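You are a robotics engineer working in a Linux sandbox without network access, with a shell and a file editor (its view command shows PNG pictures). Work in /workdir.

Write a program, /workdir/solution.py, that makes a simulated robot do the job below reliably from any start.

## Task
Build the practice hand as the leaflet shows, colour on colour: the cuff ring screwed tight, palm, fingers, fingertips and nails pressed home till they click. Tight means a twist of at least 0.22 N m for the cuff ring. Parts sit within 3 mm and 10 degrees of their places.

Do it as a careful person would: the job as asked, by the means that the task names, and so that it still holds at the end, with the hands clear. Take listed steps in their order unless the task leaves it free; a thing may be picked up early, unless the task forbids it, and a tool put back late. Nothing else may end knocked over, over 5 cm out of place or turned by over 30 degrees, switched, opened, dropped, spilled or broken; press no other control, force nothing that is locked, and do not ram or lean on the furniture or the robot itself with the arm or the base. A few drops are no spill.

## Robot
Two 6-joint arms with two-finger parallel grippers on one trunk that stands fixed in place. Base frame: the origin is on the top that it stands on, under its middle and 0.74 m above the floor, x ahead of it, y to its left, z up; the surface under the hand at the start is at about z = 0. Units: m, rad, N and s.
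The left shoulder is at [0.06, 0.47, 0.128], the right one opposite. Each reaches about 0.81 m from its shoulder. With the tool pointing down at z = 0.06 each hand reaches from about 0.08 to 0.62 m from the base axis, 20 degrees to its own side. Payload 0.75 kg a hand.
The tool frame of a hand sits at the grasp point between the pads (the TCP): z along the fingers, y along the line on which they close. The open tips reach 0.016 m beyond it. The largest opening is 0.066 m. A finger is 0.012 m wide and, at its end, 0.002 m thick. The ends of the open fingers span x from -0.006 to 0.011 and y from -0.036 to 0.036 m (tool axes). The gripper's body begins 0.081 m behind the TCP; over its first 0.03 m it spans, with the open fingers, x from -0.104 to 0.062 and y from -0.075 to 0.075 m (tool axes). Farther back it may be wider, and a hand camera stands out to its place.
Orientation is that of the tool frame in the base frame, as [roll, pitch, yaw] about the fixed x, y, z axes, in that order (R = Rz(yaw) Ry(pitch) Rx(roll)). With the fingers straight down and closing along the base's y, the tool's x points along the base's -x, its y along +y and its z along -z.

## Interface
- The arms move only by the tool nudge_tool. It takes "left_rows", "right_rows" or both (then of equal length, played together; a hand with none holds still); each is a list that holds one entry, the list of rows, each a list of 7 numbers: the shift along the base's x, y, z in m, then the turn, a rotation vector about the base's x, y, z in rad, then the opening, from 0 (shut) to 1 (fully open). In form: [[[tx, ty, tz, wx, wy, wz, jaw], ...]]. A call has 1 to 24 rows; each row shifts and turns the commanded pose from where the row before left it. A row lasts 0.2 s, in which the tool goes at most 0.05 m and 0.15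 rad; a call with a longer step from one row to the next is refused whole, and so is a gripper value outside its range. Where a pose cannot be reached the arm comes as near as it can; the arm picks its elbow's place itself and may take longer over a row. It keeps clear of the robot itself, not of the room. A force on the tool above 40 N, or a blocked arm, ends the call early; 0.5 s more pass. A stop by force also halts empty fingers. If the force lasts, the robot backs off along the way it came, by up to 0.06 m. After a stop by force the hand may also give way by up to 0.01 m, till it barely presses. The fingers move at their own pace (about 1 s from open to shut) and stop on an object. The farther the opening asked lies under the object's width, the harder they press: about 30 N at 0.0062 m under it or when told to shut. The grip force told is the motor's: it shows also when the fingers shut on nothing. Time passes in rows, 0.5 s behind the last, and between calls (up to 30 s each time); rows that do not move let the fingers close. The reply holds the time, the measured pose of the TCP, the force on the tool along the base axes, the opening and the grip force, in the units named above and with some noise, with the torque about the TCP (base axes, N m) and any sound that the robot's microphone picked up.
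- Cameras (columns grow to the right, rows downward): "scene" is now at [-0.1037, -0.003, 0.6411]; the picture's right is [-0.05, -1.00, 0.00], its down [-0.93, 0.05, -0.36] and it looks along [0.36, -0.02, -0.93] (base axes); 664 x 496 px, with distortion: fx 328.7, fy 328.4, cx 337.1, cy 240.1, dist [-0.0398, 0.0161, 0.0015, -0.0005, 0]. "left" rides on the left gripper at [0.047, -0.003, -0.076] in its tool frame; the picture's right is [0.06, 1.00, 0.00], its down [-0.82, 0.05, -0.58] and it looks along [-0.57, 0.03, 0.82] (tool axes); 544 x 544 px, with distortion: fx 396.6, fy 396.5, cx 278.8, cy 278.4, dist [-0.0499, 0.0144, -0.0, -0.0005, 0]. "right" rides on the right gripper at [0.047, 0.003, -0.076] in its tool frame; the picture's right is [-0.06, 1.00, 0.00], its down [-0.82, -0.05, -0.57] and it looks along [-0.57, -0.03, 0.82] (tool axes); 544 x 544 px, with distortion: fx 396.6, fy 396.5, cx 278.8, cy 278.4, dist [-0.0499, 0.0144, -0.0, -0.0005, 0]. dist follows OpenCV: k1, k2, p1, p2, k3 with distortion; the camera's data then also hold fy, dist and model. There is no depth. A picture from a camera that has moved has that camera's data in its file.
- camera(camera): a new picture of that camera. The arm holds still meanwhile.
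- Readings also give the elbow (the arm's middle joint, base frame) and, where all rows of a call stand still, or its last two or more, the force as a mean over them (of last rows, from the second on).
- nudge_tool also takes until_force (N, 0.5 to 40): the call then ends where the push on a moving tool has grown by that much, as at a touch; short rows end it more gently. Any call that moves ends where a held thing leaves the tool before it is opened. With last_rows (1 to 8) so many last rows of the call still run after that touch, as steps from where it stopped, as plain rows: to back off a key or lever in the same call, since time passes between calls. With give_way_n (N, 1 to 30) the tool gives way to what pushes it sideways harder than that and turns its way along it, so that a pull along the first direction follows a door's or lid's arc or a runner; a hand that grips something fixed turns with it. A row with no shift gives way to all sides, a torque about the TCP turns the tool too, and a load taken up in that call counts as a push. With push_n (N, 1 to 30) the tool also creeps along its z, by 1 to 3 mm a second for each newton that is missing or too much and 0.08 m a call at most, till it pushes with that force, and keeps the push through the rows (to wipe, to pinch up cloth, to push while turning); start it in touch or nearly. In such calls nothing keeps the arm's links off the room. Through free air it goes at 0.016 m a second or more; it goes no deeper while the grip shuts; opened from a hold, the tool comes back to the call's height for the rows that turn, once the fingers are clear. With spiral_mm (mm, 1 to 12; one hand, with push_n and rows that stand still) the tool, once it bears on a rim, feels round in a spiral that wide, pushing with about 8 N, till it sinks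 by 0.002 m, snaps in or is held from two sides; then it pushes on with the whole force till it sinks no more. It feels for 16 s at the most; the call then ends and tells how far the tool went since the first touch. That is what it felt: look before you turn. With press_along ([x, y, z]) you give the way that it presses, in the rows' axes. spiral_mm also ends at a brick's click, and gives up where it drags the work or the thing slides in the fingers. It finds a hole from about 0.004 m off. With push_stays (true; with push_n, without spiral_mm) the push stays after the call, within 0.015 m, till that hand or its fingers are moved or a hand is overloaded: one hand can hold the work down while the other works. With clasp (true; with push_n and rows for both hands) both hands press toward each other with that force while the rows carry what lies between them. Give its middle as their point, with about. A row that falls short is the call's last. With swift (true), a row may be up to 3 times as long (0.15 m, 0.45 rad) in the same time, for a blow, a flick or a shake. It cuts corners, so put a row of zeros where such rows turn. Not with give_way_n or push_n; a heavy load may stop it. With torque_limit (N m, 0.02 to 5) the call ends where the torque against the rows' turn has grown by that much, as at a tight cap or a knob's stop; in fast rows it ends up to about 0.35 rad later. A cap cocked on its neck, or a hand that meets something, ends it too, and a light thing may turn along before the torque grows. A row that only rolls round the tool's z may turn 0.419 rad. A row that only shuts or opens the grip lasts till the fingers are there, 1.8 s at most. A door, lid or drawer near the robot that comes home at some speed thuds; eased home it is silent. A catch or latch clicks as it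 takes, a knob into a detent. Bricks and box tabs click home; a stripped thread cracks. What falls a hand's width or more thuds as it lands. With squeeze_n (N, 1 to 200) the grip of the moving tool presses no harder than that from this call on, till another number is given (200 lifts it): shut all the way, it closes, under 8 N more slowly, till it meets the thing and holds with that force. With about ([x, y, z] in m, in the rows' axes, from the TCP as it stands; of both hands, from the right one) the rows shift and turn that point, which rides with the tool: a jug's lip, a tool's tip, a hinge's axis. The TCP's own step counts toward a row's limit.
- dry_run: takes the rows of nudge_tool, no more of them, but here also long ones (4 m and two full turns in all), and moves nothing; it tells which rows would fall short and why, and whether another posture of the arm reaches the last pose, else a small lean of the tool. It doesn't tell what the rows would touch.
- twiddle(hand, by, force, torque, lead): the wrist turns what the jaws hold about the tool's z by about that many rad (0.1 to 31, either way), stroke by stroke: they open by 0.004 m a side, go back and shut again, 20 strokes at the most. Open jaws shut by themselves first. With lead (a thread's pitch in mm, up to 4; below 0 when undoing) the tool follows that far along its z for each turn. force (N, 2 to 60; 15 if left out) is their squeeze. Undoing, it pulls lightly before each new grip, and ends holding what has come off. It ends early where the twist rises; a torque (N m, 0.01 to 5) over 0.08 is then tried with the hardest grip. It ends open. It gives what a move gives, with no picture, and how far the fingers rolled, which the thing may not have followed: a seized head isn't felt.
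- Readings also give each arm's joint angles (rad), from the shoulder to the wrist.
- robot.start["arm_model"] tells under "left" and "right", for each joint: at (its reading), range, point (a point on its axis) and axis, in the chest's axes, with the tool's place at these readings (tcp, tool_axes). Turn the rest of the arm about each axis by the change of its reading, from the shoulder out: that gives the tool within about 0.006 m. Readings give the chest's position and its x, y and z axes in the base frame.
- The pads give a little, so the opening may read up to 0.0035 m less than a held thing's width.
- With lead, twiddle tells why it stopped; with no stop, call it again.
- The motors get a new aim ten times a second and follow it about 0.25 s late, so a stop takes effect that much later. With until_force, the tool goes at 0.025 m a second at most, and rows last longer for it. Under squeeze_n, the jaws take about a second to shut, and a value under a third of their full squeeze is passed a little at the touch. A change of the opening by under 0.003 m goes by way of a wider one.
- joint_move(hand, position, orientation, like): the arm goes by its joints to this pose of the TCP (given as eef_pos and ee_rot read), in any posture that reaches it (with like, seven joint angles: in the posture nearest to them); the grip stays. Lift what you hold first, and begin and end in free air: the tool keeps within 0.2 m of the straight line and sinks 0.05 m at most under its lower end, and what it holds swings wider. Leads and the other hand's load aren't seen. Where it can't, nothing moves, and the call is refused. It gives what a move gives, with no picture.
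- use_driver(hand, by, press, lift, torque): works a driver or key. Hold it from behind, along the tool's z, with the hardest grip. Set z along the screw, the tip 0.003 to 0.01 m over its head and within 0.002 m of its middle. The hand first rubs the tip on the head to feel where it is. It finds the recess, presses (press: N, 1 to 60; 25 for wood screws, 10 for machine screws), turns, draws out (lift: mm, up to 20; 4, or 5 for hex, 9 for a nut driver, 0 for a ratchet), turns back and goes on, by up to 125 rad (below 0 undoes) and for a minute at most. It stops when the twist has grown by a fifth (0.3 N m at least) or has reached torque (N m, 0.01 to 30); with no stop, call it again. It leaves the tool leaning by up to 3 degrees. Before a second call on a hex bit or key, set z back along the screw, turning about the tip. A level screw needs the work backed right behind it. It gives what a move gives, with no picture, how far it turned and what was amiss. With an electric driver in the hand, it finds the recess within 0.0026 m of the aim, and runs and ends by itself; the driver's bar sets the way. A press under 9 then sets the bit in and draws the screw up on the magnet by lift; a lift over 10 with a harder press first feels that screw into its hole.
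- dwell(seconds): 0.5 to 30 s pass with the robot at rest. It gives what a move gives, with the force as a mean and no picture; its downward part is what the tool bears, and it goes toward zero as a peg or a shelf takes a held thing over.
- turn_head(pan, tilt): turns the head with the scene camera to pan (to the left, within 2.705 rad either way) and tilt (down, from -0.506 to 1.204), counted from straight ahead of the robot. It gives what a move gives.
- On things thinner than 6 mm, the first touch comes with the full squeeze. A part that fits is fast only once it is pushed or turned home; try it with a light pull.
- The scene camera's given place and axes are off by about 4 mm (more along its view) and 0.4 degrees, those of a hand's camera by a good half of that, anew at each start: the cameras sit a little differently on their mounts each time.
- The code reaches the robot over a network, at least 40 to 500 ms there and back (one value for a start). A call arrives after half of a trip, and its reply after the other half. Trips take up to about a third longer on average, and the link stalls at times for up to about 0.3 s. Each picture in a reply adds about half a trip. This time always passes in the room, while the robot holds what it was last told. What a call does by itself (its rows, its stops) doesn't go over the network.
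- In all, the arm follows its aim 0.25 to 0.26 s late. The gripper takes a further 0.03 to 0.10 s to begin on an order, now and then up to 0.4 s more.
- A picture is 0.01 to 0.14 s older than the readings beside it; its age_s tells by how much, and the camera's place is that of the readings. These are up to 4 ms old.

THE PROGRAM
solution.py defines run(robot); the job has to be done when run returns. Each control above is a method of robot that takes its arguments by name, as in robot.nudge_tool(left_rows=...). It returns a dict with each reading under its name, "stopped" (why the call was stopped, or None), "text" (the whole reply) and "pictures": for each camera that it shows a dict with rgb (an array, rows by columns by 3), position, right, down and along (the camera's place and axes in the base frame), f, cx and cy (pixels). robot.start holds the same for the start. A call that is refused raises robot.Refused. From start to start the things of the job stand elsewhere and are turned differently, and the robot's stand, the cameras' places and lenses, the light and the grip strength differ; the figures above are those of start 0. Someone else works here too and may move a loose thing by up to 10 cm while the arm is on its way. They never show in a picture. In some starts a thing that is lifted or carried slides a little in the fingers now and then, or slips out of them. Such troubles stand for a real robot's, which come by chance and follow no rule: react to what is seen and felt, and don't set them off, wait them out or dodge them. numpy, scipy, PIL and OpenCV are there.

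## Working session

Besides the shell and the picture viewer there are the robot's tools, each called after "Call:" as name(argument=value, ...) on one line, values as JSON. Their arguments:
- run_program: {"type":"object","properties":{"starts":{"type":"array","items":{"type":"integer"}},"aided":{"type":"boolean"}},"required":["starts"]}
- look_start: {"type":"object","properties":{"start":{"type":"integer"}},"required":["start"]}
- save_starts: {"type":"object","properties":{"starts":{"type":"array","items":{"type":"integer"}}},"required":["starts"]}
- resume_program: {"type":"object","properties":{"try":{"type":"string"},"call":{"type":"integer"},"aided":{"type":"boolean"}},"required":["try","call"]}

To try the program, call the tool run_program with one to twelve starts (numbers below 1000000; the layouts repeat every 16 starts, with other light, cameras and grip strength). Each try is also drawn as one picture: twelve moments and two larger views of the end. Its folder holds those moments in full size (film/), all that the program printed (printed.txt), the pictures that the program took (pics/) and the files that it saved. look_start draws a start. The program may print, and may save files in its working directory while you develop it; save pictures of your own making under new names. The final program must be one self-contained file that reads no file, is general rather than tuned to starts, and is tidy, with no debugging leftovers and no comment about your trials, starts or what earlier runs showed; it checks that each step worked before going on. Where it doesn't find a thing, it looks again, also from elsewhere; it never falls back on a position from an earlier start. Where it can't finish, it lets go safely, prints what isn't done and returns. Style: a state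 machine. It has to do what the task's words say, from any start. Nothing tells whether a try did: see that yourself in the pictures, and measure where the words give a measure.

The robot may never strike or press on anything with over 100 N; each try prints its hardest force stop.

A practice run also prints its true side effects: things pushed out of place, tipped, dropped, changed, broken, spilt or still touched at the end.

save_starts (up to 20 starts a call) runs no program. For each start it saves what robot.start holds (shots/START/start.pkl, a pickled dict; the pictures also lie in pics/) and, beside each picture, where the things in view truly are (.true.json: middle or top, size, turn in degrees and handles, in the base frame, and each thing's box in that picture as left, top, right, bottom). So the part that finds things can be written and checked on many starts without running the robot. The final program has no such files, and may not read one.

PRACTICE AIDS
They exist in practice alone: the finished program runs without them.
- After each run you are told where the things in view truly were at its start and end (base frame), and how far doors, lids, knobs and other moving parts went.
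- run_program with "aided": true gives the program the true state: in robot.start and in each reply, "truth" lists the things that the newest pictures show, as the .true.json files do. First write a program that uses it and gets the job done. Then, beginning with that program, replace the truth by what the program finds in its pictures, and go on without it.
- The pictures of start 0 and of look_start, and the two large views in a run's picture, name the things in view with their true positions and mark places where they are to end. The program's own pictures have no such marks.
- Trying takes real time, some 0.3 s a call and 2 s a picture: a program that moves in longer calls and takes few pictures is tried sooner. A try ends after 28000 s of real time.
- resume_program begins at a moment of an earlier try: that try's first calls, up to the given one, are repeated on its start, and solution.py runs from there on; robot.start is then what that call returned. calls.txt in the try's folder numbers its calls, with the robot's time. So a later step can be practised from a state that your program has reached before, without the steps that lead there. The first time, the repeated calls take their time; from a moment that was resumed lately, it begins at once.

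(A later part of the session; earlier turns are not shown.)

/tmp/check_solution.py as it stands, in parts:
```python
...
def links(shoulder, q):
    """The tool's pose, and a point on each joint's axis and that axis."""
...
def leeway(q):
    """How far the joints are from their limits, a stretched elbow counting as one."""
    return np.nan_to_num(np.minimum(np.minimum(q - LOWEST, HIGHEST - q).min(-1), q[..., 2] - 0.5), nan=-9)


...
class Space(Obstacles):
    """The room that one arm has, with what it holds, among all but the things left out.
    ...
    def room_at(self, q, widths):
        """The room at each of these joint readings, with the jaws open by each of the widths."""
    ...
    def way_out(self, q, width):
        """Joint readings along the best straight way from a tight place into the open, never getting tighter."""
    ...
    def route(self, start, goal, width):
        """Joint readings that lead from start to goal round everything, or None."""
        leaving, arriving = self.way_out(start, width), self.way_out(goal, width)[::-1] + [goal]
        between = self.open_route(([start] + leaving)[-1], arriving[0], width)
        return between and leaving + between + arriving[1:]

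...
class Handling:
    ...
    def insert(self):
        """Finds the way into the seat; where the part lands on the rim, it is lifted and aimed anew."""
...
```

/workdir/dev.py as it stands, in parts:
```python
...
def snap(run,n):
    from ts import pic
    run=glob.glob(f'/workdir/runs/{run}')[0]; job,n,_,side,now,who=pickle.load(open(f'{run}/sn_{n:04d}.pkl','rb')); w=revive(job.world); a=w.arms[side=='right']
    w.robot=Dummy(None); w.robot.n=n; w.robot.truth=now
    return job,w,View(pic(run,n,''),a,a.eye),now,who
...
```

```bash
cd /workdir && cat dev.py; ls runs/048_start1026/*.pkl | tail -20
```

```text
"""loads the src pieces into one namespace, with development helpers"""
import glob,pickle,json,os,sys,time
def _load():
    g=globals()
    if not os.path.exists('/workdir/src/a_size.py'): g['DIM']=json.load(open('/workdir/dim.json'))
    for f in sorted(glob.glob('/workdir/src/[a-z]_*.py')): exec(compile(open(f).read(),f,'exec'),g)
_load()
np.set_printoptions(precision=2,suppress=True,linewidth=220)
from PIL import Image
U=np.array([1e3]*3+[57.3]*3)
def overlay(view,bodies,r=None,centre=None,size=400,label='',flip=True):
    d=Drawing(view,bodies); e=d.edges(2.5)
    im=np.clip(view.rgb,0,255).astype(np.uint8)
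    if centre is None: centre=view.size/2
    if r is None: r=view.size.max()/2
    s=size/(2*r); M=np.array([[s,0,size/2-s*centre[0]],[0,s,size/2-s*centre[1]]])
    if flip: M=np.array([[-s,0,size/2+s*centre[0]],[0,-s,size/2+s*centre[1]]])
    im=cv2.warpAffine(im,M,(size,size),flags=cv2.INTER_CUBIC)
    if e is not None and len(e['uv']):
        off,sc=find_edges(view,e,2)
        for uv,o,c in zip(e['uv']@M[:,:2].T+M[:,2],off,sc):
            cv2.circle(im,tuple(int(x) for x in np.round(uv*4)),3,(0,255,0) if c>.15 and abs(o)<1 else (255,0,255),-1,cv2.LINE_AA,2)
    cv2.putText(im,label,(2,12),0,0.42,(255,255,0),1,cv2.LINE_AA)
    return im
def grid(ims,out='/workdir/v/m.png',cols=5):
    ims=list(ims); cols=min(cols,len(ims)); ims+= [np.zeros_like(ims[0])]*(-len(ims)%cols)
    Image.fromarray(np.vstack([np.hstack(ims[i:i+cols]) for i in range(0,len(ims),cols)])).save(out)
def myname(n):
    for k in ('base','wrist','ring','palm'):
        if k in n: return k
    if 'board' in n or n=='leaflet': return n
    return n.split('-')[0].split()[0]+(' nail' if 'nail' in n else ' tip' if 'tip' in n else ' finger')
def true_pose(t):
    s=shape_of(myname(t['name'])); R=rot_z(t['yaw']*DEG); m=s.middle.copy(); m[2]=0
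    return pose(np.r_[t['centre'][:2],t['foot_top_z'][0]+(0.006 if 'nail tip' in t['name'] else 0)]-R@m,R)
def layout(start):
    T={}
    for f in glob.glob(f'/workdir/shots/{start%16}/pics/*.true.json'):
        d=json.load(open(f)); T.update({myname(x['name']):x for x in (d if isinstance(d,list) else d['things'])})
    return T
class Tap:
    """stands in for the robot: counts calls, keeps truth and prints unusual text"""
    def __init__(s,robot): s.r=robot; s.start=robot.start; s.Refused=robot.Refused; s.n=0; s.pics=0; s.truth={}; s.note(robot.start); s.clock=0
    def note(s,r): s.now={myname(t['name']):t for t in r.get('truth',[])}; s.truth.update({myname(t['name']):t for t in r.get('truth',[])}); s.clock=r.get('clock',getattr(s,'clock',0))
    def __getattr__(s,k):
        def f(**kw):
            if s.n>s.__dict__.get('limit',1e9): raise Stop()
            r=getattr(s.r,k)(**kw); s.n+=1; s.pics+=k=='camera'; s.note(r)
            extra=[l for l in r['text'].split('\n') if l and not l.startswith(('clock','left_','right_','chest','head pan','left joints allow','right joints allow','picture','The picture','stops so far'))]
            if k not in('camera',) and extra: print('   [%d %s]'%(s.n,k),*dict.fromkeys(x.replace('; the commanded pose is now the measured one','; RESET') for x in extra))
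            return r
        return f
class Fixed:
    def __init__(s): s.T=np.eye(4)
def shot(s): return pickle.load(open(f'/workdir/shots/{s}/start.pkl','rb'))
def scene_view(pic): return View(pic,Fixed(),camera_pose(pic))
class Dummy:
    def __init__(s,start): s.start=start
def keep(view):
    """a view, frozen, small enough to store"""
    import copy
    v=copy.copy(view); v.masks={}; v.carrier=Fixed(); v.carrier.T=view.carrier.T.copy(); v.rgb=np.clip(view.rgb*200,0,65535).astype(np.uint16); return v
def thaw(v):
    v.rgb=v.rgb.astype(np.float32)/200 if v.rgb.dtype==np.uint16 else v.rgb; return v
def lying_pose(t,roll=0.):
    n=myname(t['name']); s=shape_of(n); R=rot_z(t['yaw']*DEG)@rot_x(t['tilt']*DEG)@rot_z(roll*(n!='palm'))
    return pose(np.array(t['centre'])-R@s.middle,R)
def quiet(): sys.stdout=open('log.txt','w',buffering=1)
Fixed.chain=lambda s:[s]
Fixed.place=property(lambda s:s.T)
def errors(w,truth):
    out=[]
    for n,t in w.things.items():
        if n in truth and n!='leaflet':
            x=truth[n]; e=(t.middle-x['centre'])*1e3; dy=wrap(heading(t.place[:3,0])-x['yaw']*DEG)/DEG*(n!='ring')
            if x['tilt']>30: dy=0
            out.append((n,e.round(1).tolist(),round(float(dy)),round(tilt_of(t.place)/DEG-x['tilt'])))
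    return out
def spy():
    """logs looks and keeps small overlays"""
    look=World.look
    def wrapped(w,view,subjects=(),**k):
        t0=time.time(); arm=view.carrier; before=arm.T; rel=[inv(arm.T)@s.place for s in subjects]
        ok=look(w,view,subjects,**k)
        if subjects:
            print('  look %d %s %s'%(w.robot.n,arm.side[0],'ok' if ok else 'FAIL'),*['|%s m%.2f n%d d%s'%(s.name,s.match,s.seen,np.round(gap(s.place,arm.T@x)*U,1).tolist()) for s,x in zip(subjects,rel)])
            s=subjects[-1]; d=norm(s.middle-view.T[:3,3]); r=float(np.clip(396*.75*norm(s.shape.high-s.shape.low)/d,110,280))
            m=[(b,b.mute,b.match,b.seen) for b in list(w.things.values())]
            for b in subjects: b.mute=False
            im=overlay(view,w.in_sight(view)+[arm.jaws],r=r,centre=view.project(s.middle)[0],size=380,label='%d %s %s'%(w.robot.n,s.name,'' if ok else 'FAIL'))
            Image.fromarray(im).save('o_%04d.jpg'%w.robot.n,quality=88)
        return ok
    World.look=wrapped
    g=globals(); rec=g['recognise']; rs=g['respin']
    def recognise(w,view,around,blob,names):
        t0=time.time(); x=rec(w,view,around,blob,names); print('  recognise',w.robot.n,blob.point,'%.3f'%blob.size,x and (x.name,round(float(x.score),2),round(tilt_of(x.T)/DEG)),'%.1fs'%(time.time()-t0)); return x
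    def respin(w,view,thing,*a):
        x=rs(w,view,thing,*a)
        if x is not None: print('  RESPIN',w.robot.n,thing.name,gap(x,thing.place)*U)
        return x
    g['recognise']=recognise; g['respin']=respin
    sp=g['slid_pose']
    def slid_pose(w,view,thing):
        x=sp(w,view,thing)
        if x is not None: print('  SLID',w.robot.n,thing.name,(gap(x,thing.T)*U).round(1).tolist())
        return x
    g['slid_pose']=slid_pose
def dump(w,name):
    r=w.robot; hold=[w,w.head]+w.arms
    for x in hold: x.robot=None
    pickle.dump((w,r.n,r.truth),open(name,'wb'))
    for x in hold: x.robot=r
def sheet(run,first=0,count=24,cols=6,size=300,pick=None):
    F=sorted(glob.glob(f'/workdir/runs/{run}*/o_*.jpg')); F=[f for f in F if (int(f[-8:-4]) in pick if pick else int(f[-8:-4])>=first)][:count]
    grid([np.array(Image.open(f).resize((size,size),Image.LANCZOS)) for f in F],cols=cols)
def trace():
    """logs the states and the details of inserting"""
    g=globals()
    for st in State:
        n=st.name.lower()
        if hasattr(Job,n):
            def wrap_(fn,n):
                def f(job):
                    h=job.handling; t0=time.time()
                    print('#%d %s %s %s'%(job.world.robot.n,n.upper(),job.task,desc(h.move) if h and n in('approach','carry') else ''))
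                    if n in('choose',): checkpoint(job)
                    return fn(job)
                return f
            setattr(Job,n,wrap_(getattr(Job,n),n))
    def after(cls,n,text):
        fn=getattr(cls,n)
        def f(s,*a,**k):
            r=fn(s,*a,**k); t=text(s,r,*a)
            if t: print('   ',n,t)
            return r
        setattr(cls,n,f)
    def off(h): return '%d off %s F %s w%.1f'%(h.world.robot.n,np.round(gap(inv(h.goal)@h.thing.place,np.eye(4))*U,1).tolist(),h.arm.force.round().tolist(),h.arm.width*1e3)
    for n in ('lower','press','draw_out'): after(Handling,n,lambda h,r,*a:off(h))
    after(Handling,'lift',lambda h,r:'%s in hand %s w%.1f'%(r,np.round(gap(h.thing.T,inv(h.move.hold.pose))*U,1).tolist(),h.arm.width*1e3))
    after(Arm,'settle',lambda a,r,T,p,*_:'%d %s'%(a.robot.n,np.round((carry(a.T,p)-carry(T,p))*1e3,1).tolist()))
    after(Arm,'roll',lambda a,r,x,*_:'%d %s by %.0f q6 %.0f Tz %.2f F %s z %.1f'%(a.robot.n,r,x/DEG,a.q[5]/DEG,a.torque[2],a.force.round().tolist(),a.T[2,3]*1e3))
    def pushed(a,r,*_):
        h=JOB[0].handling
        return h and a.held and '%s lag %s'%(off(h),np.round((a.aim-a.q-lag_of(a.q)[0]-a.bias)/DEG,1).tolist())
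    after(Arm,'push',pushed)
    after(Arm,'grip',lambda a,r,x:x==0 and '%d w%.1f f%.0f'%(a.robot.n,a.width*1e3,a.reply[a.side+'_gripper_force']))
    after(Handling,'touch_ground',lambda h,r:'%s low %.1f'%(np.round(gap(h.thing.place,h.arm.T@inv(h.move.hold.pose))*U,1).tolist(),carry(h.arm.T,jaw_points(.02))[:,2].min()*1e3))
    after(Turning,'screw',lambda s,r,*a:'%.0f %s %s'%(r[0]/DEG,r[1],truth_of(s.world,'ring','base')))
    after(Turning,'move_base',lambda s,r,goal:'left %s %s'%(gap(goal,s.world['base'].place)*U,truth_of(s.world,'base')))
    after(Handling,'let_go',lambda h,r:true_off(h.world,h.thing.name))
    after(Survey,'run',lambda s,r,*a:'missing %s bad %s'%(s.missing(),[e for e in errors(s.world,s.world.robot.truth) if norm(e[1])>7 or abs(e[2])>8 or abs(e[3])>8]))
def truth_of(w,*names): return [(n,t['centre'],t['yaw'],t['tilt'],t['foot_top_z']) for n in names for t in [w.robot.truth.get(n)] if t]
def true_off(w,n):
    T=w.robot.truth
    if n not in T or 'base' not in T: return 'no truth'
    return 'TRUE %s %s tilt %s'%(n,np.round(gap(inv(true_pose(T['base'])@goal_of(n))@true_pose(T[n]),np.eye(4))*U)[[0,1,2,5]].tolist(),T[n]['tilt'])
def desc(m):
    R=m.hold.pose[:3,:3]; return '%s %.1f L%d b%d%s'%(m.arm.side[0],m.cost,round(np.arccos(np.clip(-R[2,2],-1,1))/DEG)*(1 if R[2,0]<1e-6 else -1),round(heading(-R[:,1])/DEG+90)%360,'' if m.final else ' ->(%.2f,%.2f)'%tuple(m.goal[:2,3]))
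def checkpoint(job,kind='cp',more=()):
    w=job.world; r=w.robot; hold=[w,w.head]+w.arms; bodies=list(w.things.values())+[a.jaws for a in w.arms]; shapes=[b.shape for b in bodies]
    for x in hold: x.robot=None
    for b in bodies: b.shape=None
    try: pickle.dump((job,r.n,r.truth,*more),open('%s_%04d.pkl'%(kind,r.n),'wb'))
    finally:
        for x in hold: x.robot=r
        for b,s in zip(bodies,shapes): b.shape=s
def revive(w):
    w.dress(); w.__dict__.setdefault('ghosts',{})
    for a in w.arms: a.jaws.shape=jaws_shape(a.width)
    return w
def snaps(job):
    """keeps the state before each hand picture"""
    picture=Arm.picture
    def f(arm):
        v=picture(arm); r=job.world.robot; checkpoint(job,'sn',(arm.side,r.now,sys._getframe(1).f_code.co_name)); return v
    Arm.picture=f
def snap(run,n):
    from ts import pic
    run=glob.glob(f'/workdir/runs/{run}')[0]; job,n,_,side,now,who=pickle.load(open(f'{run}/sn_{n:04d}.pkl','rb')); w=revive(job.world); a=w.arms[side=='right']
    w.robot=Dummy(None); w.robot.n=n; w.robot.truth=now
    return job,w,View(pic(run,n,''),a,a.eye),now,who
def restore(robot,run,n):
    job,n,truth=pickle.load(open(glob.glob(f'/workdir/runs/{run}*/cp_{n:04d}.pkl')[0],'rb')); w=job.world; r=Tap(robot); r.n=n; r.truth=truth
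    for x in [w,w.head]+w.arms: x.robot=r
    revive(w); job.__dict__.setdefault('last',None); job.__dict__.setdefault('owed',0); job.__dict__.setdefault('board_tries',3); return job
Arm.force=property(lambda a:np.array(a.reply[a.side+'_wrist_force']))
class Stop(Exception): pass
JOB=[None]
def drive(robot,resume=None,until=None,calls=4000,choose=None):
    """runs the job with logging; until: a part after which to stop"""
    import traceback
    quiet(); spy(); trace(); t0=time.time(); msg=''
    job=restore(robot,*resume) if resume else Job(Tap(robot)); r=job.world.robot; r.limit=r.n+calls; snaps(job); JOB[0]=job
    Job.choose0=choose or Job.choose
    Job.choose=lambda s:(_ for _ in ()).throw(Stop()) if until and all(s.world.is_seated(n) for n in until) else Job.choose0(s)
    if resume: Job.ready=lambda s: State.CHOOSE
    try: job.run()
    except Stop: msg='stopped'
    except Exception as e: traceback.print_exc(file=sys.stdout); msg=repr(e)
    sys.stdout=sys.__stdout__
    print(msg,'seated',sum(job.world.is_seated(n) for n in PARTS),'owed',job.world.clicks_owed,'tight',job.tight,dict(job.setbacks),r.n,'calls',round(time.time()-t0),'s')
runs/048_start1026/sn_0771.pkl
runs/048_start1026/sn_0780.pkl
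runs/048_start1026/sn_0783.pkl
runs/048_start1026/sn_0785.pkl
runs/048_start1026/sn_0793.pkl
runs/048_start1026/sn_0796.pkl
runs/048_start1026/sn_0798.pkl
runs/048_start1026/sn_0808.pkl
runs/048_start1026/sn_0811.pkl
runs/048_start1026/sn_0813.pkl
runs/048_start1026/sn_0821.pkl
runs/048_start1026/sn_0824.pkl
runs/048_start1026/sn_0826.pkl
runs/048_start1026/sn_0836.pkl
runs/048_start1026/sn_0840.pkl
runs/048_start1026/sn_0842.pkl
runs/048_start1026/sn_0849.pkl
runs/048_start1026/sn_0852.pkl
runs/048_start1026/sn_0855.pkl
runs/048_start1026/sn_0871.pkl
```

```bash
cd /workdir && cat src/k_work.py
```

```text
# ---------------------------------------------------------------- handling the parts

PUSH = 2.5              # N, one step of pressing
PUSHES = dict(wrist=1, ring=1, palm=8, finger=6, tip=6, nail=9)     # the most steps that a part gets
EMPTY = 0.0005          # the most that jaws shut on nothing read
REST = 1.5              # N, left on a clicked part so that the hand does not pull it off again
FEELERS = (0, 0, 0, 1.3, -1.3, 2.5, -2.5)      # mm off the aim along the line of sight, try by try
NAIL_FEELERS = ((0, 0.4), (0, 1.2), (0, -0.4), (1.3, 0.4), (-1.3, 0.4), (0, 2.1), (0, -1.2), (0, 0.4))  # in the slot's frame
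BEARING = 6.0           # N with which the jaws' ends feel for the table
RING_REST = 0.004       # how much higher the ring lies before it is screwed
UNSCREWED = np.array([0.0007, 0.0007, 0.001, 1.2 * DEG, 1.2 * DEG, 1 * DEG])
PITCH = 0.002
WIND_UP = 4.5 * DEG     # how far the wrist winds up before the base follows
TIGHT = 0.36            # N m over what the turning hand's own friction reads
HOLD_DOWN = 12.0        # N on the ring, so that the base does not turn along


class Lost(Trouble):
    """A thing does not show where it should."""

    def __init__(self, thing):
        super().__init__(f"the {thing.name} is not where it was")
        self.thing = thing


def find_again(world, arm, things, spread):
    """A look at the things, the first of which may have been shifted meanwhile.
    A nail seen edge-on hardly shows; then what it stands in has to do."""
    view, first = arm.picture(), things[0]
    for share in (0.4, 1.5):
        world.belief.loosen(first.chain()[-1], spread * share)
        if world.look(view, things) or first.kind == "nail" and first.on and world.look(view, [first.on]):
            return view
    raise Lost(first)


class Handling:
    """One arm takes one part to its goal."""

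    def __init__(self, world, thing, move):
        self.world, self.thing, self.move, self.aborted = world, thing, move, False
        self.nail, self.clicks_before = thing.kind == "nail", world.ears.clicks
        self.prick_ears()

    @property
    def arm(self):
        return self.move.arm

    # taking

    def grasp_pose(self):
        return self.thing.place @ self.move.hold.pose

    def approach(self):
        """Brings the open jaws before the part. False if it is turned otherwise than thought."""
        world, arm, thing = self.world, self.arm, self.thing
        take_turn(world, arm)
        arm.sync()
        travel(world, arm, arm.joints_at(back_off(self.grasp_pose(), 0.055)), self.move.hold.gape / OPENING)
        before, spread = thing.place, resting_spread(thing.chain()[-1].T)
        recheck(world, find_again(world, arm, [thing], spread), thing, spread)
        return norm(gap(thing.place, before) * np.repeat((1 / 0.015, 1 / (12 * DEG)), 3)) < 1

    def close_in(self):
        """A last look, then the hand goes to the part; to rake it, with shut jaws."""
        arm, thing = self.arm, self.thing
        arm.go(back_off(self.grasp_pose(), 0.025))
        find_again(self.world, arm, [thing], resting_spread(thing.chain()[-1].T) / 4)
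        for distance in (0.012, 0.004):
            arm.go(back_off(self.grasp_pose(), distance), pace=0.4, jaw=arm.jaw * (self.move.hold.width > 0))

    def grasp(self):
        self.shut_jaws()
        self.take_over()

    def shut_jaws(self):
        arm, thing = self.arm, self.thing
        self.close_in()
        if not arm.settle(self.grasp_pose(), PADS, 0.001, 4):
            raise Lost(thing)
        if self.nail and thing.on is None:
            self.touch_ground()
            arm.relax(BEARING / 2)
        arm.grip(0)
        if not max(self.move.hold.width - 0.006, EMPTY) < arm.width < self.move.hold.width + 0.004:
            raise Lost(thing)

    def take_over(self):
        """From now on the part rides in the jaws, which have centred it."""
        arm, thing = self.arm, self.thing
        T = inv(arm.T) @ thing.place
        T = shifted(T, (0, -(T @ self.move.hold.pose)[1, 3], 0))
        self.world.put(thing.name, T, about_pads(T, PINCHED if self.nail else GRIPPED), arm)
        arm.held = thing

    def touch_ground(self):
        """A nail lies so flat that the jaws' ends must come down till they bear."""
        arm, T, depth = self.arm, self.grasp_pose(), self.arm.sinking(BEARING)
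        for _ in range(int(0.012 / depth) + 2):
            height = arm.T[2, 3]
            arm.go(shifted(T, (height - T[2, 3] - depth) * UP), pace=0.1, free=False)
            if height - arm.T[2, 3] < 0.3 * depth:
                break

    def rake(self):
        """Draws the nail along under the shut jaws. How it lies afterwards has to be found out."""
        arm = self.arm
        self.close_in()
        arm.grip(0)
        arm.settle(shifted(self.grasp_pose(), 0.003 * UP), PADS, 0.001, 3)
        self.touch_ground()
        start, way = arm.T, (self.goal - self.thing.place)[:3, 3] * (1, 1, 0)
        self.world.forget(self.thing)
        arm.follow([arm.joints_at(shifted(start, t * way - arm.sinking(BEARING) * UP))
                    for t in np.linspace(0, 1 + 0.006 / norm(way), 16)], free=False)
        arm.relax()
        for distance in (0.01, 0.04):
            arm.go(back_off(shifted(start, way), distance), pace=0.4)

    def draw_board(self):
        """Slides a board a little by its peg."""
        world, arm, board = self.world, self.arm, self.thing
        self.shut_jaws()
        start, way = arm.T, (self.goal - board.place)[:3, 3] * (1, 1, 0)
        arm.go(shifted(start, way - 0.001 * UP), 0.005, pace=0.1, free=False)
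        world.put(board.name, shifted(board.T, (arm.T - start)[:3, 3] * (1, 1, 0)), STANDING / 2)
        withdraw(world, arm)
        find_again(world, arm, [board], STANDING / 3)

    def lift(self):
        """False if the part turns out to be held otherwise than planned."""
        arm, start = self.arm, self.arm.T
        for height in (0.008, 0.03):
            arm.go(shifted(start, height * UP), pace=0.3, free=height > 0.01)
        if not self.see_held(arm.picture()) and self.move.hold.width < 2 * THIN:
            raise Lost(self.thing)
        return norm(gap(inv(self.thing.T), self.move.hold.pose)[3:]) < 10 * DEG

    def see_held(self, view):
        """Measures how the part sits in the jaws, where it may have slid. False if the jaws hide it."""
        world, thing = self.world, self.thing
        if self.arm.width < EMPTY:
            raise Lost(thing)
        slid = slid_pose(world, view, thing)
        if slid is None:
            world.belief.loosen(thing, about_pads(thing.T, CREPT))
        else:
            world.put(thing.name, slid, about_pads(slid, 1.5 * GRIPPED), self.arm)
        shows = world.look(view, [thing], alone=True)
        if not shows and not self.nail:
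            raise Lost(thing)
        return shows

    def hand_over(self, offer):
        """The other hand takes a nail by its flat sides, out of the jaws that have it by its edges."""
        world, giver, taker = self.world, self.arm, self.move.on
        hold = Hold(inv(self.move.goal), THIN, gape(THIN))
        take_turn(world, giver)
        travel(world, giver, giver.joints_at(offer))
        self.see_held(giver.picture())
        taker.sync()
        travel(world, taker, taker.joints_at(self.thing.place @ back_off(hold.pose, 0.1)), hold.gape / OPENING)
        if not any(self.pluck(taker, hold) for _ in range(3)):
            raise Trouble("the other hand does not get hold of it")
        self.move, giver.held = self.move._replace(arm=taker, hold=hold), None
        self.take_over()
        giver.grip(loosened(giver.width))
        for distance in (0.015, 0.07):
            giver.go(giver.T @ pose(-distance * UP), pace=0.4)
        park(world, giver)
        self.see_held(taker.picture())

    def pluck(self, taker, hold):
        """One try to shut the taker's jaws on the offered nail. If it fails they go back."""
        world, thing = self.world, self.thing

        def go(distance, pace):
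            taker.go(thing.place @ back_off(hold.pose, distance), pace=pace)

        for distance in (0.055, 0.025):
            go(distance, 0.7)
            world.belief.loosen(thing, about_pads(thing.T, OFFERED))
            world.look(taker.picture(), [thing], alone=True)
        go(0.012, 0.4)
        go(0.004, 0.4)
        if taker.settle(thing.place @ hold.pose, PADS, 0.001, 4):
            taker.grip(0)
            if EMPTY < taker.width < hold.width + 0.003:
                return True
        taker.grip(hold.gape)
        go(0.025, 0.4)
        go(0.1, 0.7)
        self.see_held(self.arm.picture())
        return False

    # putting

    @property
    def goal(self):
        return self.move.goal if self.move.on is None else self.move.on.place @ self.move.goal

    @property
    def entry(self):
        return 0.0 if self.move.on is None else ENTRY[self.thing.kind]

    @property
    def bottom(self):
        return RING_REST * (self.thing.kind == "ring" and self.move.final)

    @property
    def clicks(self):
        return self.move.final and self.thing.name in CLICKING

    @property
    def error(self):
        return self.thing.place[:3, 3] - self.goal[:3, 3]

    def prick_ears(self):
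        self.held_before = self.world.ears.holding

    @property
    def clicked(self):
        return self.clicks and self.world.ears.holding > self.held_before

    def tool_at(self, height, aside=0):
        return shifted(self.goal, height * UP + aside) @ inv(self.thing.T)

    def carry(self):
        """Brings the part over its goal, high enough to touch nothing before it has looked."""
        world, arm = self.world, self.arm
        take_turn(world, arm)
        for _ in range(3):
            heights = self.entry + HOVER + np.arange(0.01, 0.07, 0.01)
            q = arm.joints_at(np.array([self.tool_at(height) for height in heights]))
            room = Space(world, arm, load=self.thing).room_at(np.nan_to_num(q), [arm.width])
            merit = np.where(leeway(q) > 0, np.minimum(room, 0.009) - 0.02 * heights, -1)
            travel(world, arm, q[merit.argmax()] if merit.max() > -1 else arm.joints_at(self.tool_at(self.entry + HOVER)))
            self.aim(STANDING / 3)
            if norm(self.error[:2]) < 0.015 and norm(gap(self.thing.place, self.goal)[3:]) < 12 * DEG:
                break
        while self.error[2] > self.entry + HOVER + 0.02:
            arm.go(self.tool_at(self.error[2] - 0.015))

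    def aim(self, spread):
        """Looks at the held part together with what it goes on, or else with the nearest thing joined to that."""
        world, view = self.world, self.arm.picture()
        held = [self.thing] * self.see_held(view)
        if self.move.on is None:
            return
        root, seat = self.move.on.chain()[-1], self.goal[:3, 3]
        joined = [thing for thing in world.in_sight(view) if root in thing.chain()]
        joined.sort(key=lambda thing: (thing is not self.move.on) * norm(thing.middle - seat))
        for share in (1, 3):
            world.belief.loosen(root, spread * share)
            if any(world.look(view, held + [landmark], alone=True) for landmark in joined[:6]):
                return
        raise Lost(self.move.on)

    def lower(self, bottom, aside=0):
        """Goes down in short steps, till the part is there or does not follow."""
        stride = 0.004 if self.nail and not self.move.final else 0.006
        while not self.clicked and self.error[2] > bottom + 0.001:
            before = self.error[2]
            self.arm.go(self.tool_at(max(before - stride, bottom - 0.002), aside), pace=0.1, free=False)
            if before - self.error[2] < 0.001:
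                break

    def feelers(self):
        """How far off its aim the part is brought down, try by try."""
        if self.nail:
            return MM * np.array(NAIL_FEELERS) @ self.goal[:3, :2].T
        return MM * np.outer(FEELERS, level(heading(self.goal[:3, 3] - (self.arm.T @ self.arm.eye)[:3, 3])))

    def insert(self):
        """Finds the way into the seat; where the part lands on the rim, it is lifted and aimed anew."""
        world, arm, thing, entry = self.world, self.arm, self.thing, self.entry
        deep = min(entry - 0.0018, self.bottom + 0.008) if self.move.final else 0.0028
        for aside in self.feelers():
            arm.go(self.tool_at(entry + HOVER, -0.0015 * self.nail * self.goal[:3, 1]))
            self.aim(STANDING / 30)
            arm.go(self.tool_at(entry + 0.006, aside), pace=0.3)
            self.prick_ears()
            arm.settle(self.tool_at(entry + 0.0025, aside), thing.T[:3, 3], 0.0007, 5)
            self.lower(self.bottom, aside)
            if self.nail and self.clicks and self.error[2] > 0.003:
                self.press(2)
            if self.clicked or self.error[2] < deep:
                if not self.move.final or self.press_home():
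                    return
            elif abs(self.error[2] - entry) < 0.002:
                world.touch(thing, self.move.on, self.error[2] - entry, 0.0004)
            if not self.draw_out():
                return
        raise Trouble(f"the {thing.name} does not go in")

    def press(self, pushes):
        """Presses down harder and harder. The soft wrist would shove the part aside; that is taken back as it shows."""
        arm, point = self.arm, PADS if self.nail else self.thing.T[:3, 3]
        start = carry(arm.T, point)
        for _ in range(pushes):
            drift = (carry(arm.T, point) - start)[:2]
            if self.clicked or norm(drift) > 0.006:
                break
            arm.push(carry(arm.T, point), -PUSH * UP, -drift)

    def press_home(self):
        """Whether the part goes all the way in. If it stays silent after a click and a pop, it is fast,
        and what came loose is the part under it: lifting would take that along."""
        self.press(PUSHES[self.thing.kind])
        no_click_due = not self.clicks or self.world.ears.clicks > self.clicks_before
        return self.clicked or self.error[2] < self.bottom + 0.003 and no_click_due

    def draw_out(self):
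        """Lifts the part straight up, till it is clear of its seat. False if it has clicked home meanwhile."""
        self.arm.relax()
        for _ in range(int(self.entry / 0.005) + 4):
            if self.error[2] > self.entry + 0.004:
                return True
            if self.clicked:
                return False
            self.arm.go(shifted(self.arm.T, 0.007 * UP), pace=0.3, free=False)
        raise Trouble(f"the {self.thing.name} is stuck")

    def set_down(self):
        self.arm.go(self.tool_at(0.008), pace=0.4)
        self.lower(-0.004)

    def let_go(self):
        """Leaves the part where it is meant to be, and looks whether it stays."""
        world, arm, thing, move = self.world, self.arm, self.thing, self.move
        pops = world.ears.pops
        arm.relax(REST * self.clicks)
        if world.ears.pops > pops:
            self.prick_ears()
            self.press_home()
        if move.on is None:
            world.put(thing.name, shifted(move.goal, self.error * (1, 1, 0)), resting_spread(move.goal) / 2)
        else:
            spread = SEATED if self.clicked else UNCLICKED if self.clicks else UNSCREWED if self.bottom else IN_SLOT
            world.put(thing.name, shifted(move.goal, self.bottom * UP), spread, move.on)
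        arm.held, start = None, arm.T
        arm.grip(loosened(move.hold.width))
        for distance in (0.012, 0.035):
            arm.go(back_off(start, distance), pace=0.4)
        find_again(world, arm, [thing], STANDING / 3)

    # when it goes wrong

    def still_holds(self):
        self.arm.grip(0)
        return self.arm.width > max(self.move.hold.width - 0.008, EMPTY)

    def abort(self):
        """Gets the part clear of its goal, to be set down elsewhere. False if it is home after all."""
        self.aborted = True
        return norm(self.error[:2]) > 0.01 or self.draw_out()

    def abandon(self):
        """Lowers the part onto whatever is under it and lets go; where it then is has to be found out."""
        world, arm = self.world, self.arm
        try:
            for _ in range(30 * self.still_holds()):
                height = arm.T[2, 3]
                arm.go(shifted(arm.T, -0.009 * UP), pace=0.3, free=False)
                if height - arm.T[2, 3] < 0.003:
                    break
        except Trouble:
            arm.relax()
        arm.held = None
        world.forget(self.thing)


class Turning:
    """The upright hand turns the base or the ring with its last joint, stroke by stroke."""

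    def __init__(self, world, planner):
        self.world, self.planner, self.arm, self.twists = world, planner, None, [0.1]

    def take_hold(self, name, angle):
        """Grips for a turn by the angle (clockwise). Gives how much of it there is room for."""
        world, base = self.world, self.world["base"]
        stroke = self.planner.rolling(name, base.place)
        if stroke is None:
            raise Unreachable(f"no hand has room to turn the {name}")
        arm, (least, most) = stroke[0], stroke[1][:, 5]
        self.arm, angle = arm, np.clip(angle, least - most, most - least)
        first = np.clip(0, least + abs(angle) / 2, most - abs(angle) / 2) - angle / 2

        def tool_at(height):
            return over_axis(arm, base.place[:3, 3] * (1, 1, 0) + (ROLL_HEIGHT[name] + height) * UP, first)

        take_turn(world, arm)
        travel(world, arm, arm.joints_at(tool_at(0.055)), 1.0)
        for height, spread in ((0.03, STANDING), (0.012, STANDING / 5)):
            find_again(world, arm, [base], spread)
            arm.go(tool_at(height))
        arm.go(tool_at(0.004), pace=0.3)
        if not arm.settle(tool_at(0), PADS, 0.0008, 4):
            raise Lost(world[name])
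        arm.grip(0)
        if abs(arm.width - 2 * MM * (DIM["base"][2] if name == "base" else DIM["ring"][0])) > 0.004:
            raise Lost(world[name])
        return angle

    def release(self):
        arm = self.arm
        arm.relax()
        arm.grip(OPENING)
        arm.go(shifted(arm.T, 0.015 * UP), pace=0.4)
        arm.go(shifted(arm.T, 0.04 * UP))

    def move_base(self, goal):
        """One stroke toward the goal, with the base gripped by its boss."""
        world, base = self.world, self.world["base"]
        turn = gap(base.place, goal)[5]
        angle = self.take_hold("base", turn + WIND_UP * np.sign(turn))
        arm, grip = self.arm, inv(self.arm.T) @ base.place
        arm.relax(-1.5 * PUSH)
        arm.roll(angle, pace=0.5)
        for _ in range(16):
            step = (goal - arm.T @ grip)[:3, 3] * (1, 1, 0)
            if norm(step) < 0.012:
                break
            arm.push(arm.T[:3, 3], 2 * step / norm(step))
        turn = rot_z(WIND_UP * np.sign(angle) - angle) @ base.place[:3, :3]
        world.put("base", pose((arm.T @ grip)[:3, 3] * (1, 1, 0), turn), STANDING * (0.5, 0.5, 1, 1, 1, 3))
        self.release()
        if not recheck(world, arm.picture(), base, STANDING)[0]:
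            raise Lost(base)

    def screw(self, angle):
        """One stroke on the ring. Gives how far it has turned, and whether it is tight."""
        angle = self.take_hold("ring", angle)
        arm, start, twist = self.arm, self.arm.q[5], 0.0
        if angle < 0:
            arm.roll(angle, PITCH * angle / (2 * np.pi), pace=0.5)
        arm.push(arm.T[:3, 3], -PUSH * UP)
        for _ in range(15):
            more = min(start + angle - arm.q[5], 0.8)
            if twist > 0.3 * TIGHT or more < 0.1:
                break
            if arm.roll(more, PITCH * more / (2 * np.pi), pace=0.5, torque_limit=0.15):
                self.twists.append(arm.torque[2])
            else:
                twist = self.tighten(start + angle)
        turned = arm.q[5] - start
        self.release()
        return turned, twist > TIGHT

    def tighten(self, end):
        """Creeps on, bearing down harder if the twist stays low. Gives the twist that has lasted."""
        arm, twists = self.arm, [0.0]
        for step in range(12):
            if step in (0, 7):
                arm.relax(HOLD_DOWN * (1 + (step > 0)))
            arm.roll(2.5 * DEG)
            twists.append(arm.torque[2] - np.median(self.twists))
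            if step > 1 and min(twists[-2:]) > TIGHT or step > 3 and max(twists[-3:]) < 0.3 * TIGHT or arm.q[5] > end:
                break
        arm.relax(PUSH)
        return min(twists[-2:]) if step < 11 else 1.4 * np.median(twists[-5:])

    def find_wrist(self):
        """A hard twist may have taken the base along; the wrist shows how far."""
        world, view, base, wrist = self.world, self.arm.picture(), self.world["base"], self.world["wrist"]
        world.belief.loosen(base, STANDING / 2)
        if not world.look(view, [world["ring"]]):
            raise Lost(base)
        turned = respin(world, view, wrist, np.arange(0, -160, -20) * DEG)
        if turned is not None:
            world.put("base", base.T @ pose(turn=rot_z(heading((inv(wrist.place) @ turned)[:3, 0]))), STANDING / 2)
        world.look(view, [wrist])
```

```bash
cd /workdir && python3 lg.py 048_start1026 752 768 -v | cut -c1-200; cat > dbg_route.py <<'E'
import sys; sys.path.insert(0,'/workdir')
import dev; from dev import *
job,w,view,now,who=snap('048_start1026',871)
a=w.arms[0]; print(who,a.q,a.T[:3,3],a.width, leeway(a.q))
sp=Space(w,a,at_once=True)
print('room',sp.room_at(a.q[None],[a.width]))
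out=sp.way_out(a.q,a.width); print(len(out)); print(sp.room_at(np.array(out),[a.width]) if out else None)
t0=time.time(); print(sp.route(a.q,PARKED,a.width),time.time()-t0)
T,joints,_=links(a.shoulder,a.q+a.offsets); print(joints)
E
python3 dbg_route.py
```

```text
  look 753 l ok |yellow nail m0.38 n141 d[-0.4,0.2,-0.2,-0.2,-0.1,-2.1]
    let_go TRUE yellow nail [1,1,-1,-2] tilt 1
#753 CHOOSE the yellow nail
#753 APPROACH the red nail l 0.3 L16 b0
  look 757 l ok |red nail m0.57 n149 d[-1.1,1.3,0,0,0,0.9]
  look 757 l ok |red nail m0.57 n149 d[0.1,-0.5,0.9,-0.1,0,-0.6]
#757 GRASP the red nail
  look 759 l ok |red nail m0.58 n164 d[-0.1,0.2,0,0,0,0.3]
    settle 762 [0.1,-0.4,1.1]
    grip 763 w3 f24
  look 766 l ok |red nail m0.77 n114 d[1.7,-0.1,-0.4,0,-3,1]
    lift True in hand [-0.1,-1.8,0.7,2.6,-0.2,-2.2] w2.7
#766 CARRY the red nail l 0.3 L16 b0
the red nail: the left arm finds no free way
#766 RECOVER the red nail
    grip 767 w2.7 f22
#767 CARRY the red nail l 7.2 L16 b0 ->(0.00,-0.03)
find_again [-1.61  0.56  0.76  0.15  2.    1.02] [0.07 0.   0.23] 0.0111 0.2031374562701227
room [0.02]
0
None
None 1.0471477508544922
[[ 0.06  0.47  0.13]
 [ 0.06  0.47  0.13]
 [ 0.05  0.26  0.35]
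 [ 0.04 -0.03  0.43]
 [ 0.04 -0.03  0.43]
 [ 0.04 -0.03  0.43]]
```

```bash
cd /workdir && cat src/d_arm.py
```

```text
# ---------------------------------------------------------------- the arms

UPPER_ARM = np.array([0.05955, 0.0, 0.3])
FOREARM, HAND = 0.3, 0.2
LOWEST = np.array([-3.05, -1.81, 0.04, -3.05, 0.15, -3.05])
HIGHEST = np.array([3.05, 1.22, 3.1, 3.05, 2.199, 3.05])
STIFFNESS = np.array([43.0, 265.0, 227.0, 10.0, 37.0, 10.4])       # N m per rad
SAG = np.array([0.0, 2.23, 2.12, 12.0, 8.8, 0.0]) * DEG            # per metre that the hand's weight has as a lever
SLACK = np.array([0.31, 0.04, 0.02, 0.1, 0.08, 0.32]) * DEG        # what a joint's friction holds back without load
OPENING = 0.066
DOWN = np.diag([-1.0, 1.0, -1.0])


class Trouble(Exception):
    """A step did not go as planned."""


class Unreachable(Trouble):
    """No way leads there."""


def links(shoulder, q):
    """The tool's pose, and a point on each joint's axis and that axis."""
    waist = rot_z(q[..., 0])
    upper = waist @ rot_y(q[..., 1])
    fore = upper @ rot_y(q[..., 2]) @ rot_z(q[..., 3])
    tool = fore @ rot_y(q[..., 4]) @ rot_z(q[..., 5])
    elbow = shoulder + upper @ UPPER_ARM
    wrist = elbow + FOREARM * fore[..., 2]
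    root = shoulder + 0 * elbow
    return (pose(wrist + HAND * tool[..., 2], tool), np.stack([root, root, elbow, wrist, wrist, wrist], -2),
            np.stack([waist[..., 2], waist[..., 1], waist[..., 1], fore[..., 2], fore[..., 1], tool[..., 2]], -2))


def jacobian(shoulder, q, point):
    _, points, axes = links(shoulder, q)
    return np.r_[np.cross(axes, point - points).T, axes.T]


def joints_for(shoulder, T):
    """The joint angles for one pose or many; NaN where the arm is too short."""
    R = T[..., :3, :3]
    w = T[..., :3, 3] - HAND * R[..., 2] - shoulder
    waist, out = np.arctan2(w[..., 1], w[..., 0]), np.hypot(w[..., 0], w[..., 1])
    upper, crook = norm(UPPER_ARM), np.arctan2(UPPER_ARM[0], UPPER_ARM[2])
    c = ((w * w).sum(-1) - upper ** 2 - FOREARM ** 2) / (2 * upper * FOREARM)
    bend = np.arccos(np.where(np.abs(c) < 1, c, np.nan))
    lift = np.arctan2(out, w[..., 2]) - np.arctan2(FOREARM * np.sin(bend), upper + FOREARM * np.cos(bend))
    cw, sw, cp, sp = np.cos(waist), np.sin(waist), np.cos(lift + bend), np.sin(lift + bend)
    x, y, z = (np.einsum("...i,...ij->...j", np.stack(axis, -1), R)
               for axis in ((cw * cp, sw * cp, -sp), (-sw, cw, 0 * cw), (cw * sp, sw * sp, cp)))
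    return np.stack([waist, lift - crook, bend + crook, np.arctan2(y[..., 2], x[..., 2]),
                     np.arccos(np.clip(z[..., 2], -1, 1)), np.arctan2(z[..., 1], -z[..., 0])], -1)


def lag_of(q):
    """How far the command must lead the joints against the arm's weight, and how much more against friction."""
    T, points, _ = links(np.zeros(3), q)
    sag = SAG * jacobian(np.zeros(3), q, points[3] + 0.03 * T[:3, 2])[2]
    return sag, SLACK + 0.64 * np.abs(sag)


def leeway(q):
    """How far the joints are from their limits, a stretched elbow counting as one."""
    return np.nan_to_num(np.minimum(np.minimum(q - LOWEST, HIGHEST - q).min(-1), q[..., 2] - 0.5), nan=-9)


class Belief:
    """The joint covariance of all that is estimated. Each owner holds its own mean and can shift it."""

    def __init__(self):
        self.slots, self.P = {}, np.zeros((0, 0))

    def reset(self, owner, spread):
        if owner not in self.slots:
            self.slots[owner] = slice(len(self.P), len(self.P) + len(spread))
            self.P = np.pad(self.P, (0, len(spread)))
        self.fade(owner, np.zeros(len(spread)), spread)

    def drop(self, owner):
        slot = self.slots.pop(owner)
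        self.P = np.delete(np.delete(self.P, slot, 0), slot, 1)
        size = slot.stop - slot.start
        self.slots = {other: s if s.start < slot.start else slice(s.start - size, s.stop - size)
                      for other, s in self.slots.items()}

    def fade(self, owner, keep, spread):
        slot = self.slots[owner]
        self.P[slot] *= keep[:, None]
        self.P[:, slot] *= keep
        self.P[slot, slot] += covariance(spread)

    def loosen(self, owner, spread):
        self.fade(owner, np.ones(len(spread)), spread)

    def spread(self, owner):
        return np.sqrt(np.diag(self.P)[self.slots[owner]])

    def map(self, owners):
        """How the owners' poses follow from the state."""
        G = np.zeros((6 * len(owners), len(self.P)))
        for k, owner in enumerate(owners):
            G[6 * k:6 * k + 6, self.slots[owner]] = owner.sway()
        return G

    def learn(self, G, prior, step, posterior):
        gain = np.linalg.solve(prior, G @ self.P).T
        self.P -= gain @ (prior - posterior) @ gain.T
        self.P = (self.P + self.P.T) / 2
        change = gain @ step
        for owner, slot in self.slots.items():
            owner.shift(change[slot])


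def covariance(spread):
    spread = np.asarray(spread, float)
    return np.diag(spread ** 2) if spread.ndim == 1 else spread


class Ears:
    """Counts the clicks of parts going home and the pops of parts coming loose."""

    def __init__(self):
        self.clicks = self.pops = 0

    @property
    def holding(self):
        return self.clicks - self.pops

    def listen(self, reply):
        for heard in re.findall(r"heard: (.*)", reply["text"]):
            self.clicks += len(re.findall(r"\b(snap|click)", heard))
            self.pops += len(re.findall(r"\bpop", heard))
        return reply


class Arm:
    """One arm. T is the true pose of its jaws: the readings, with the errors learnt so far."""

    PLAY = 0.12 * DEG

    def __init__(self, robot, side, belief, ears):
        self.robot, self.side, self.belief, self.ears = robot, side, belief, ears
        start = robot.start
        self.shoulder = np.array(start["chest position"]) + start["arm_model"][side]["point"][1]
        self.unlearn()
        self.bias, self.jaw, self.held, self.q, self.aim = np.zeros(6), 1.0, None, None, None
        self.jaws, self.refusals = Body(None, np.eye(4), self), []
        self.take(start)
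        self.eye = inv(self.told) @ camera_pose(start["pictures"][side])

    def unlearn(self):
        self.offsets, self.play, self.flange = np.zeros(6), np.zeros(6), pose([0.0011, 0.0001, 0.0016])
        self.belief.reset(self, np.r_[np.array([1.5, 1, 1, 3.5, 2, 3]) * DEG, [self.PLAY] * 6,
                                      [0.7 * MM] * 3, [0.25 * DEG] * 3])

    @property
    def place(self):
        return self.T

    def chain(self):
        return [self]

    def shift(self, step):
        self.offsets, self.play = self.offsets + step[:6], self.play + step[6:12]
        self.flange = nudged(self.flange, step[12:])
        self.T = self.pose_at(self.q)

    def sway(self):
        J = jacobian(self.shoulder, self.q + self.offsets, self.T[:3, 3])
        return np.c_[J, J, np.kron(np.eye(2), self.T[:3, :3])]

    def pose_at(self, q):
        return links(self.shoulder, q + self.offsets + self.play)[0] @ self.flange

    def joints_at(self, T):
        """The joint readings at which the jaws truly have this pose."""
        return joints_for(self.shoulder, T @ inv(self.flange)) - self.offsets - self.play

    def take(self, reply):
        self.reply = reply
        self.torque, self.width = np.array(reply[self.side + "_torque"]), reply[self.side + "_grip_width"]
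        self.jaws.shape = jaws_shape(self.width)
        turn = Rotation.from_euler("xyz", reply[self.side + "_ee_rot"]).as_matrix()
        self.is_at(pose(reply[self.side + "_eef_pos"], turn))

    def is_at(self, told):
        self.told = told
        q = joints_for(self.shoulder, told)
        if np.isnan(q).any():
            q = self.q
        if self.q is not None:
            keep = np.exp(-np.abs(q - self.q).max() / 0.15 - 0.01)
            self.play = self.play * keep
            self.belief.fade(self, np.r_[np.ones(6), [keep] * 6, np.ones(6)],
                             np.r_[[0.02 * DEG * (1 - keep)] * 6, [self.PLAY * np.sqrt(1 - keep ** 2)] * 6, np.zeros(6)])
        self.q = q
        self.T = self.pose_at(q)

    def call(self, tool, **arguments):
        self.take(self.ears.listen(getattr(self.robot, tool)(**arguments)))

    def sync(self):
        """Sets the command to a known pose: the one at which the arm stays where it is."""
        self.aim, self.bias = self.q + lag_of(self.q)[0], np.zeros(6)
        T = links(self.shoulder, self.aim)[0]
        try:
            self.call("joint_move", hand=self.side, position=T[:3, 3].tolist(),
                      orientation=Rotation.from_matrix(T[:3, :3]).as_euler("xyz").tolist(),
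                      like=self.reply[self.side + "_joint angles"])
        except self.robot.Refused:
            pass

    def send(self, rows, **options):
        """False if the torque limit ended the rows; any other stop is trouble."""
        for k in range(0, len(rows), 24):
            self.call("nudge_tool", **{self.side + "_rows": [np.array(rows[k:k + 24]).tolist()]}, **options)
            stop, text = self.reply["stopped"], self.reply["text"]
            if stop or "would meet" in text:
                self.aim = self.q.copy()
                if "now the measured one" not in text:
                    self.sync()
                if not stop:
                    self.refusals.append(self.q)
                    raise Unreachable(f"the {self.side} arm would meet the robot")
                if "torque" not in stop:
                    raise Trouble(f"the {self.side} arm was stopped: {stop}")
                return False
        return True

    def command(self, aims, jaw=None, pace=1.0, rest=0, **options):
        """Takes the command through these joint angles."""
        self.jaw = self.jaw if jaw is None else jaw
        rows = []
        for a, b in zip([self.aim] + list(aims), aims):
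            count = 1
            while True:
                poses = links(self.shoulder, np.linspace(a, b, count + 1))[0]
                steps = np.array([gap(B, A) for A, B in zip(poses, poses[1:])])
                over = max(norm(steps[:, :3]).max() / 0.047, norm(steps[:, 3:]).max() / 0.143,
                           np.abs(b - a).max() / count / 0.2) / pace
                if over <= 1:
                    break
                count = int(np.ceil(count * over))
            rows += [np.r_[step, self.jaw] for step in steps]
        self.aim = np.array(aims[-1])
        return self.send(rows + [np.r_[np.zeros(6), self.jaw]] * rest, **options)

    def follow(self, path, free=True, **options):
        """Takes the joints through these readings, with the command ahead of their friction and sag.
        What error is left after moves through free air, as from a load, is learnt as a bias."""
        sag, slack = lag_of(self.q)
        aims, lead = [], np.clip((self.aim - self.q - sag - self.bias) / slack, -1, 1)
        for last, q in zip([self.q] + list(path), path):
            way, (sag, slack) = np.clip((q - last) / (0.12 * DEG), -1, 1), lag_of(q)
            lead = lead + np.abs(way) * (np.sign(way) - lead)
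            aims.append(q + sag + self.bias + lead * slack)
        self.command(aims, **options)
        if free and np.abs(self.q - q).max() < 1.5 * DEG:
            self.bias = self.bias + 0.25 * (q - self.q) * (np.abs(way) == 1)

    def line(self, T, pitch=0.02):
        """Joint readings along the straight way to T."""
        step = gap(T, self.T)
        count = int(np.ceil(max(norm(step[:3]) / pitch, norm(step[3:]) / (5 * pitch), 1)))
        return [self.joints_at(nudged(self.T, step * k / count)) for k in range(1, count + 1)]

    def go(self, T, pitch=0.02, **options):
        path = self.line(T, pitch)
        if leeway(np.array(path)).min() < -0.1:
            raise Unreachable(f"the {self.side} arm is at the end of a joint")
        self.follow(path, **options)

    def settle(self, T, point, tolerance, tries):
        """Repeats a move till this point of the tool is at its place. False if it stays far off."""
        def error():
            return norm((carry(T, point) - carry(self.T, point)) * (1, 1, 0.4))

        for _ in range(tries):
            if error() > tolerance:
                self.go(T)
        return error() < 0.0025

    def give(self, point, force):
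        """How far each soft joint gives under a force at the point."""
        return jacobian(self.shoulder, self.q, point)[:3].T @ force / STIFFNESS

    def sinking(self, force):
        """How far the tool must be sent below what it rests on, to bear down with so many newtons at least."""
        J = jacobian(self.shoulder, self.q, self.T[:3, 3])[2]
        return min(0.0015 + force * J / STIFFNESS @ J, 0.009)

    def push(self, point, force, back=(0, 0)):
        """Adds this force at the point, and the one that brings the point back sideways by so much."""
        J = jacobian(self.shoulder, self.q, point)[:2]
        self.command([self.aim + self.give(point, force + np.r_[np.linalg.solve(J / STIFFNESS @ J.T, back), 0])])

    def relax(self, bearing=0.0):
        """Takes all force off the tool, but for so many newtons downward."""
        self.command([self.q + lag_of(self.q)[0] + self.bias + self.give(self.T[:3, 3], -bearing * UP)])

    def roll(self, angle, sink=0.0, **options):
        """Turns the last joint alone (clockwise, looking along the fingers), going down a little."""
        aim = joints_for(self.shoulder, shifted(links(self.shoulder, self.aim)[0], -sink * UP))
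        return self.command([np.r_[aim[:5], self.aim[5] + angle]], **options)

    def grip(self, width):
        self.jaw = min(width / OPENING, 1.0)
        self.send([np.r_[np.zeros(6), self.jaw]] * 2)

    def picture(self):
        reply = self.ears.listen(self.robot.camera(camera=self.side))
        return View(reply["pictures"][self.side], self, self.eye)
```

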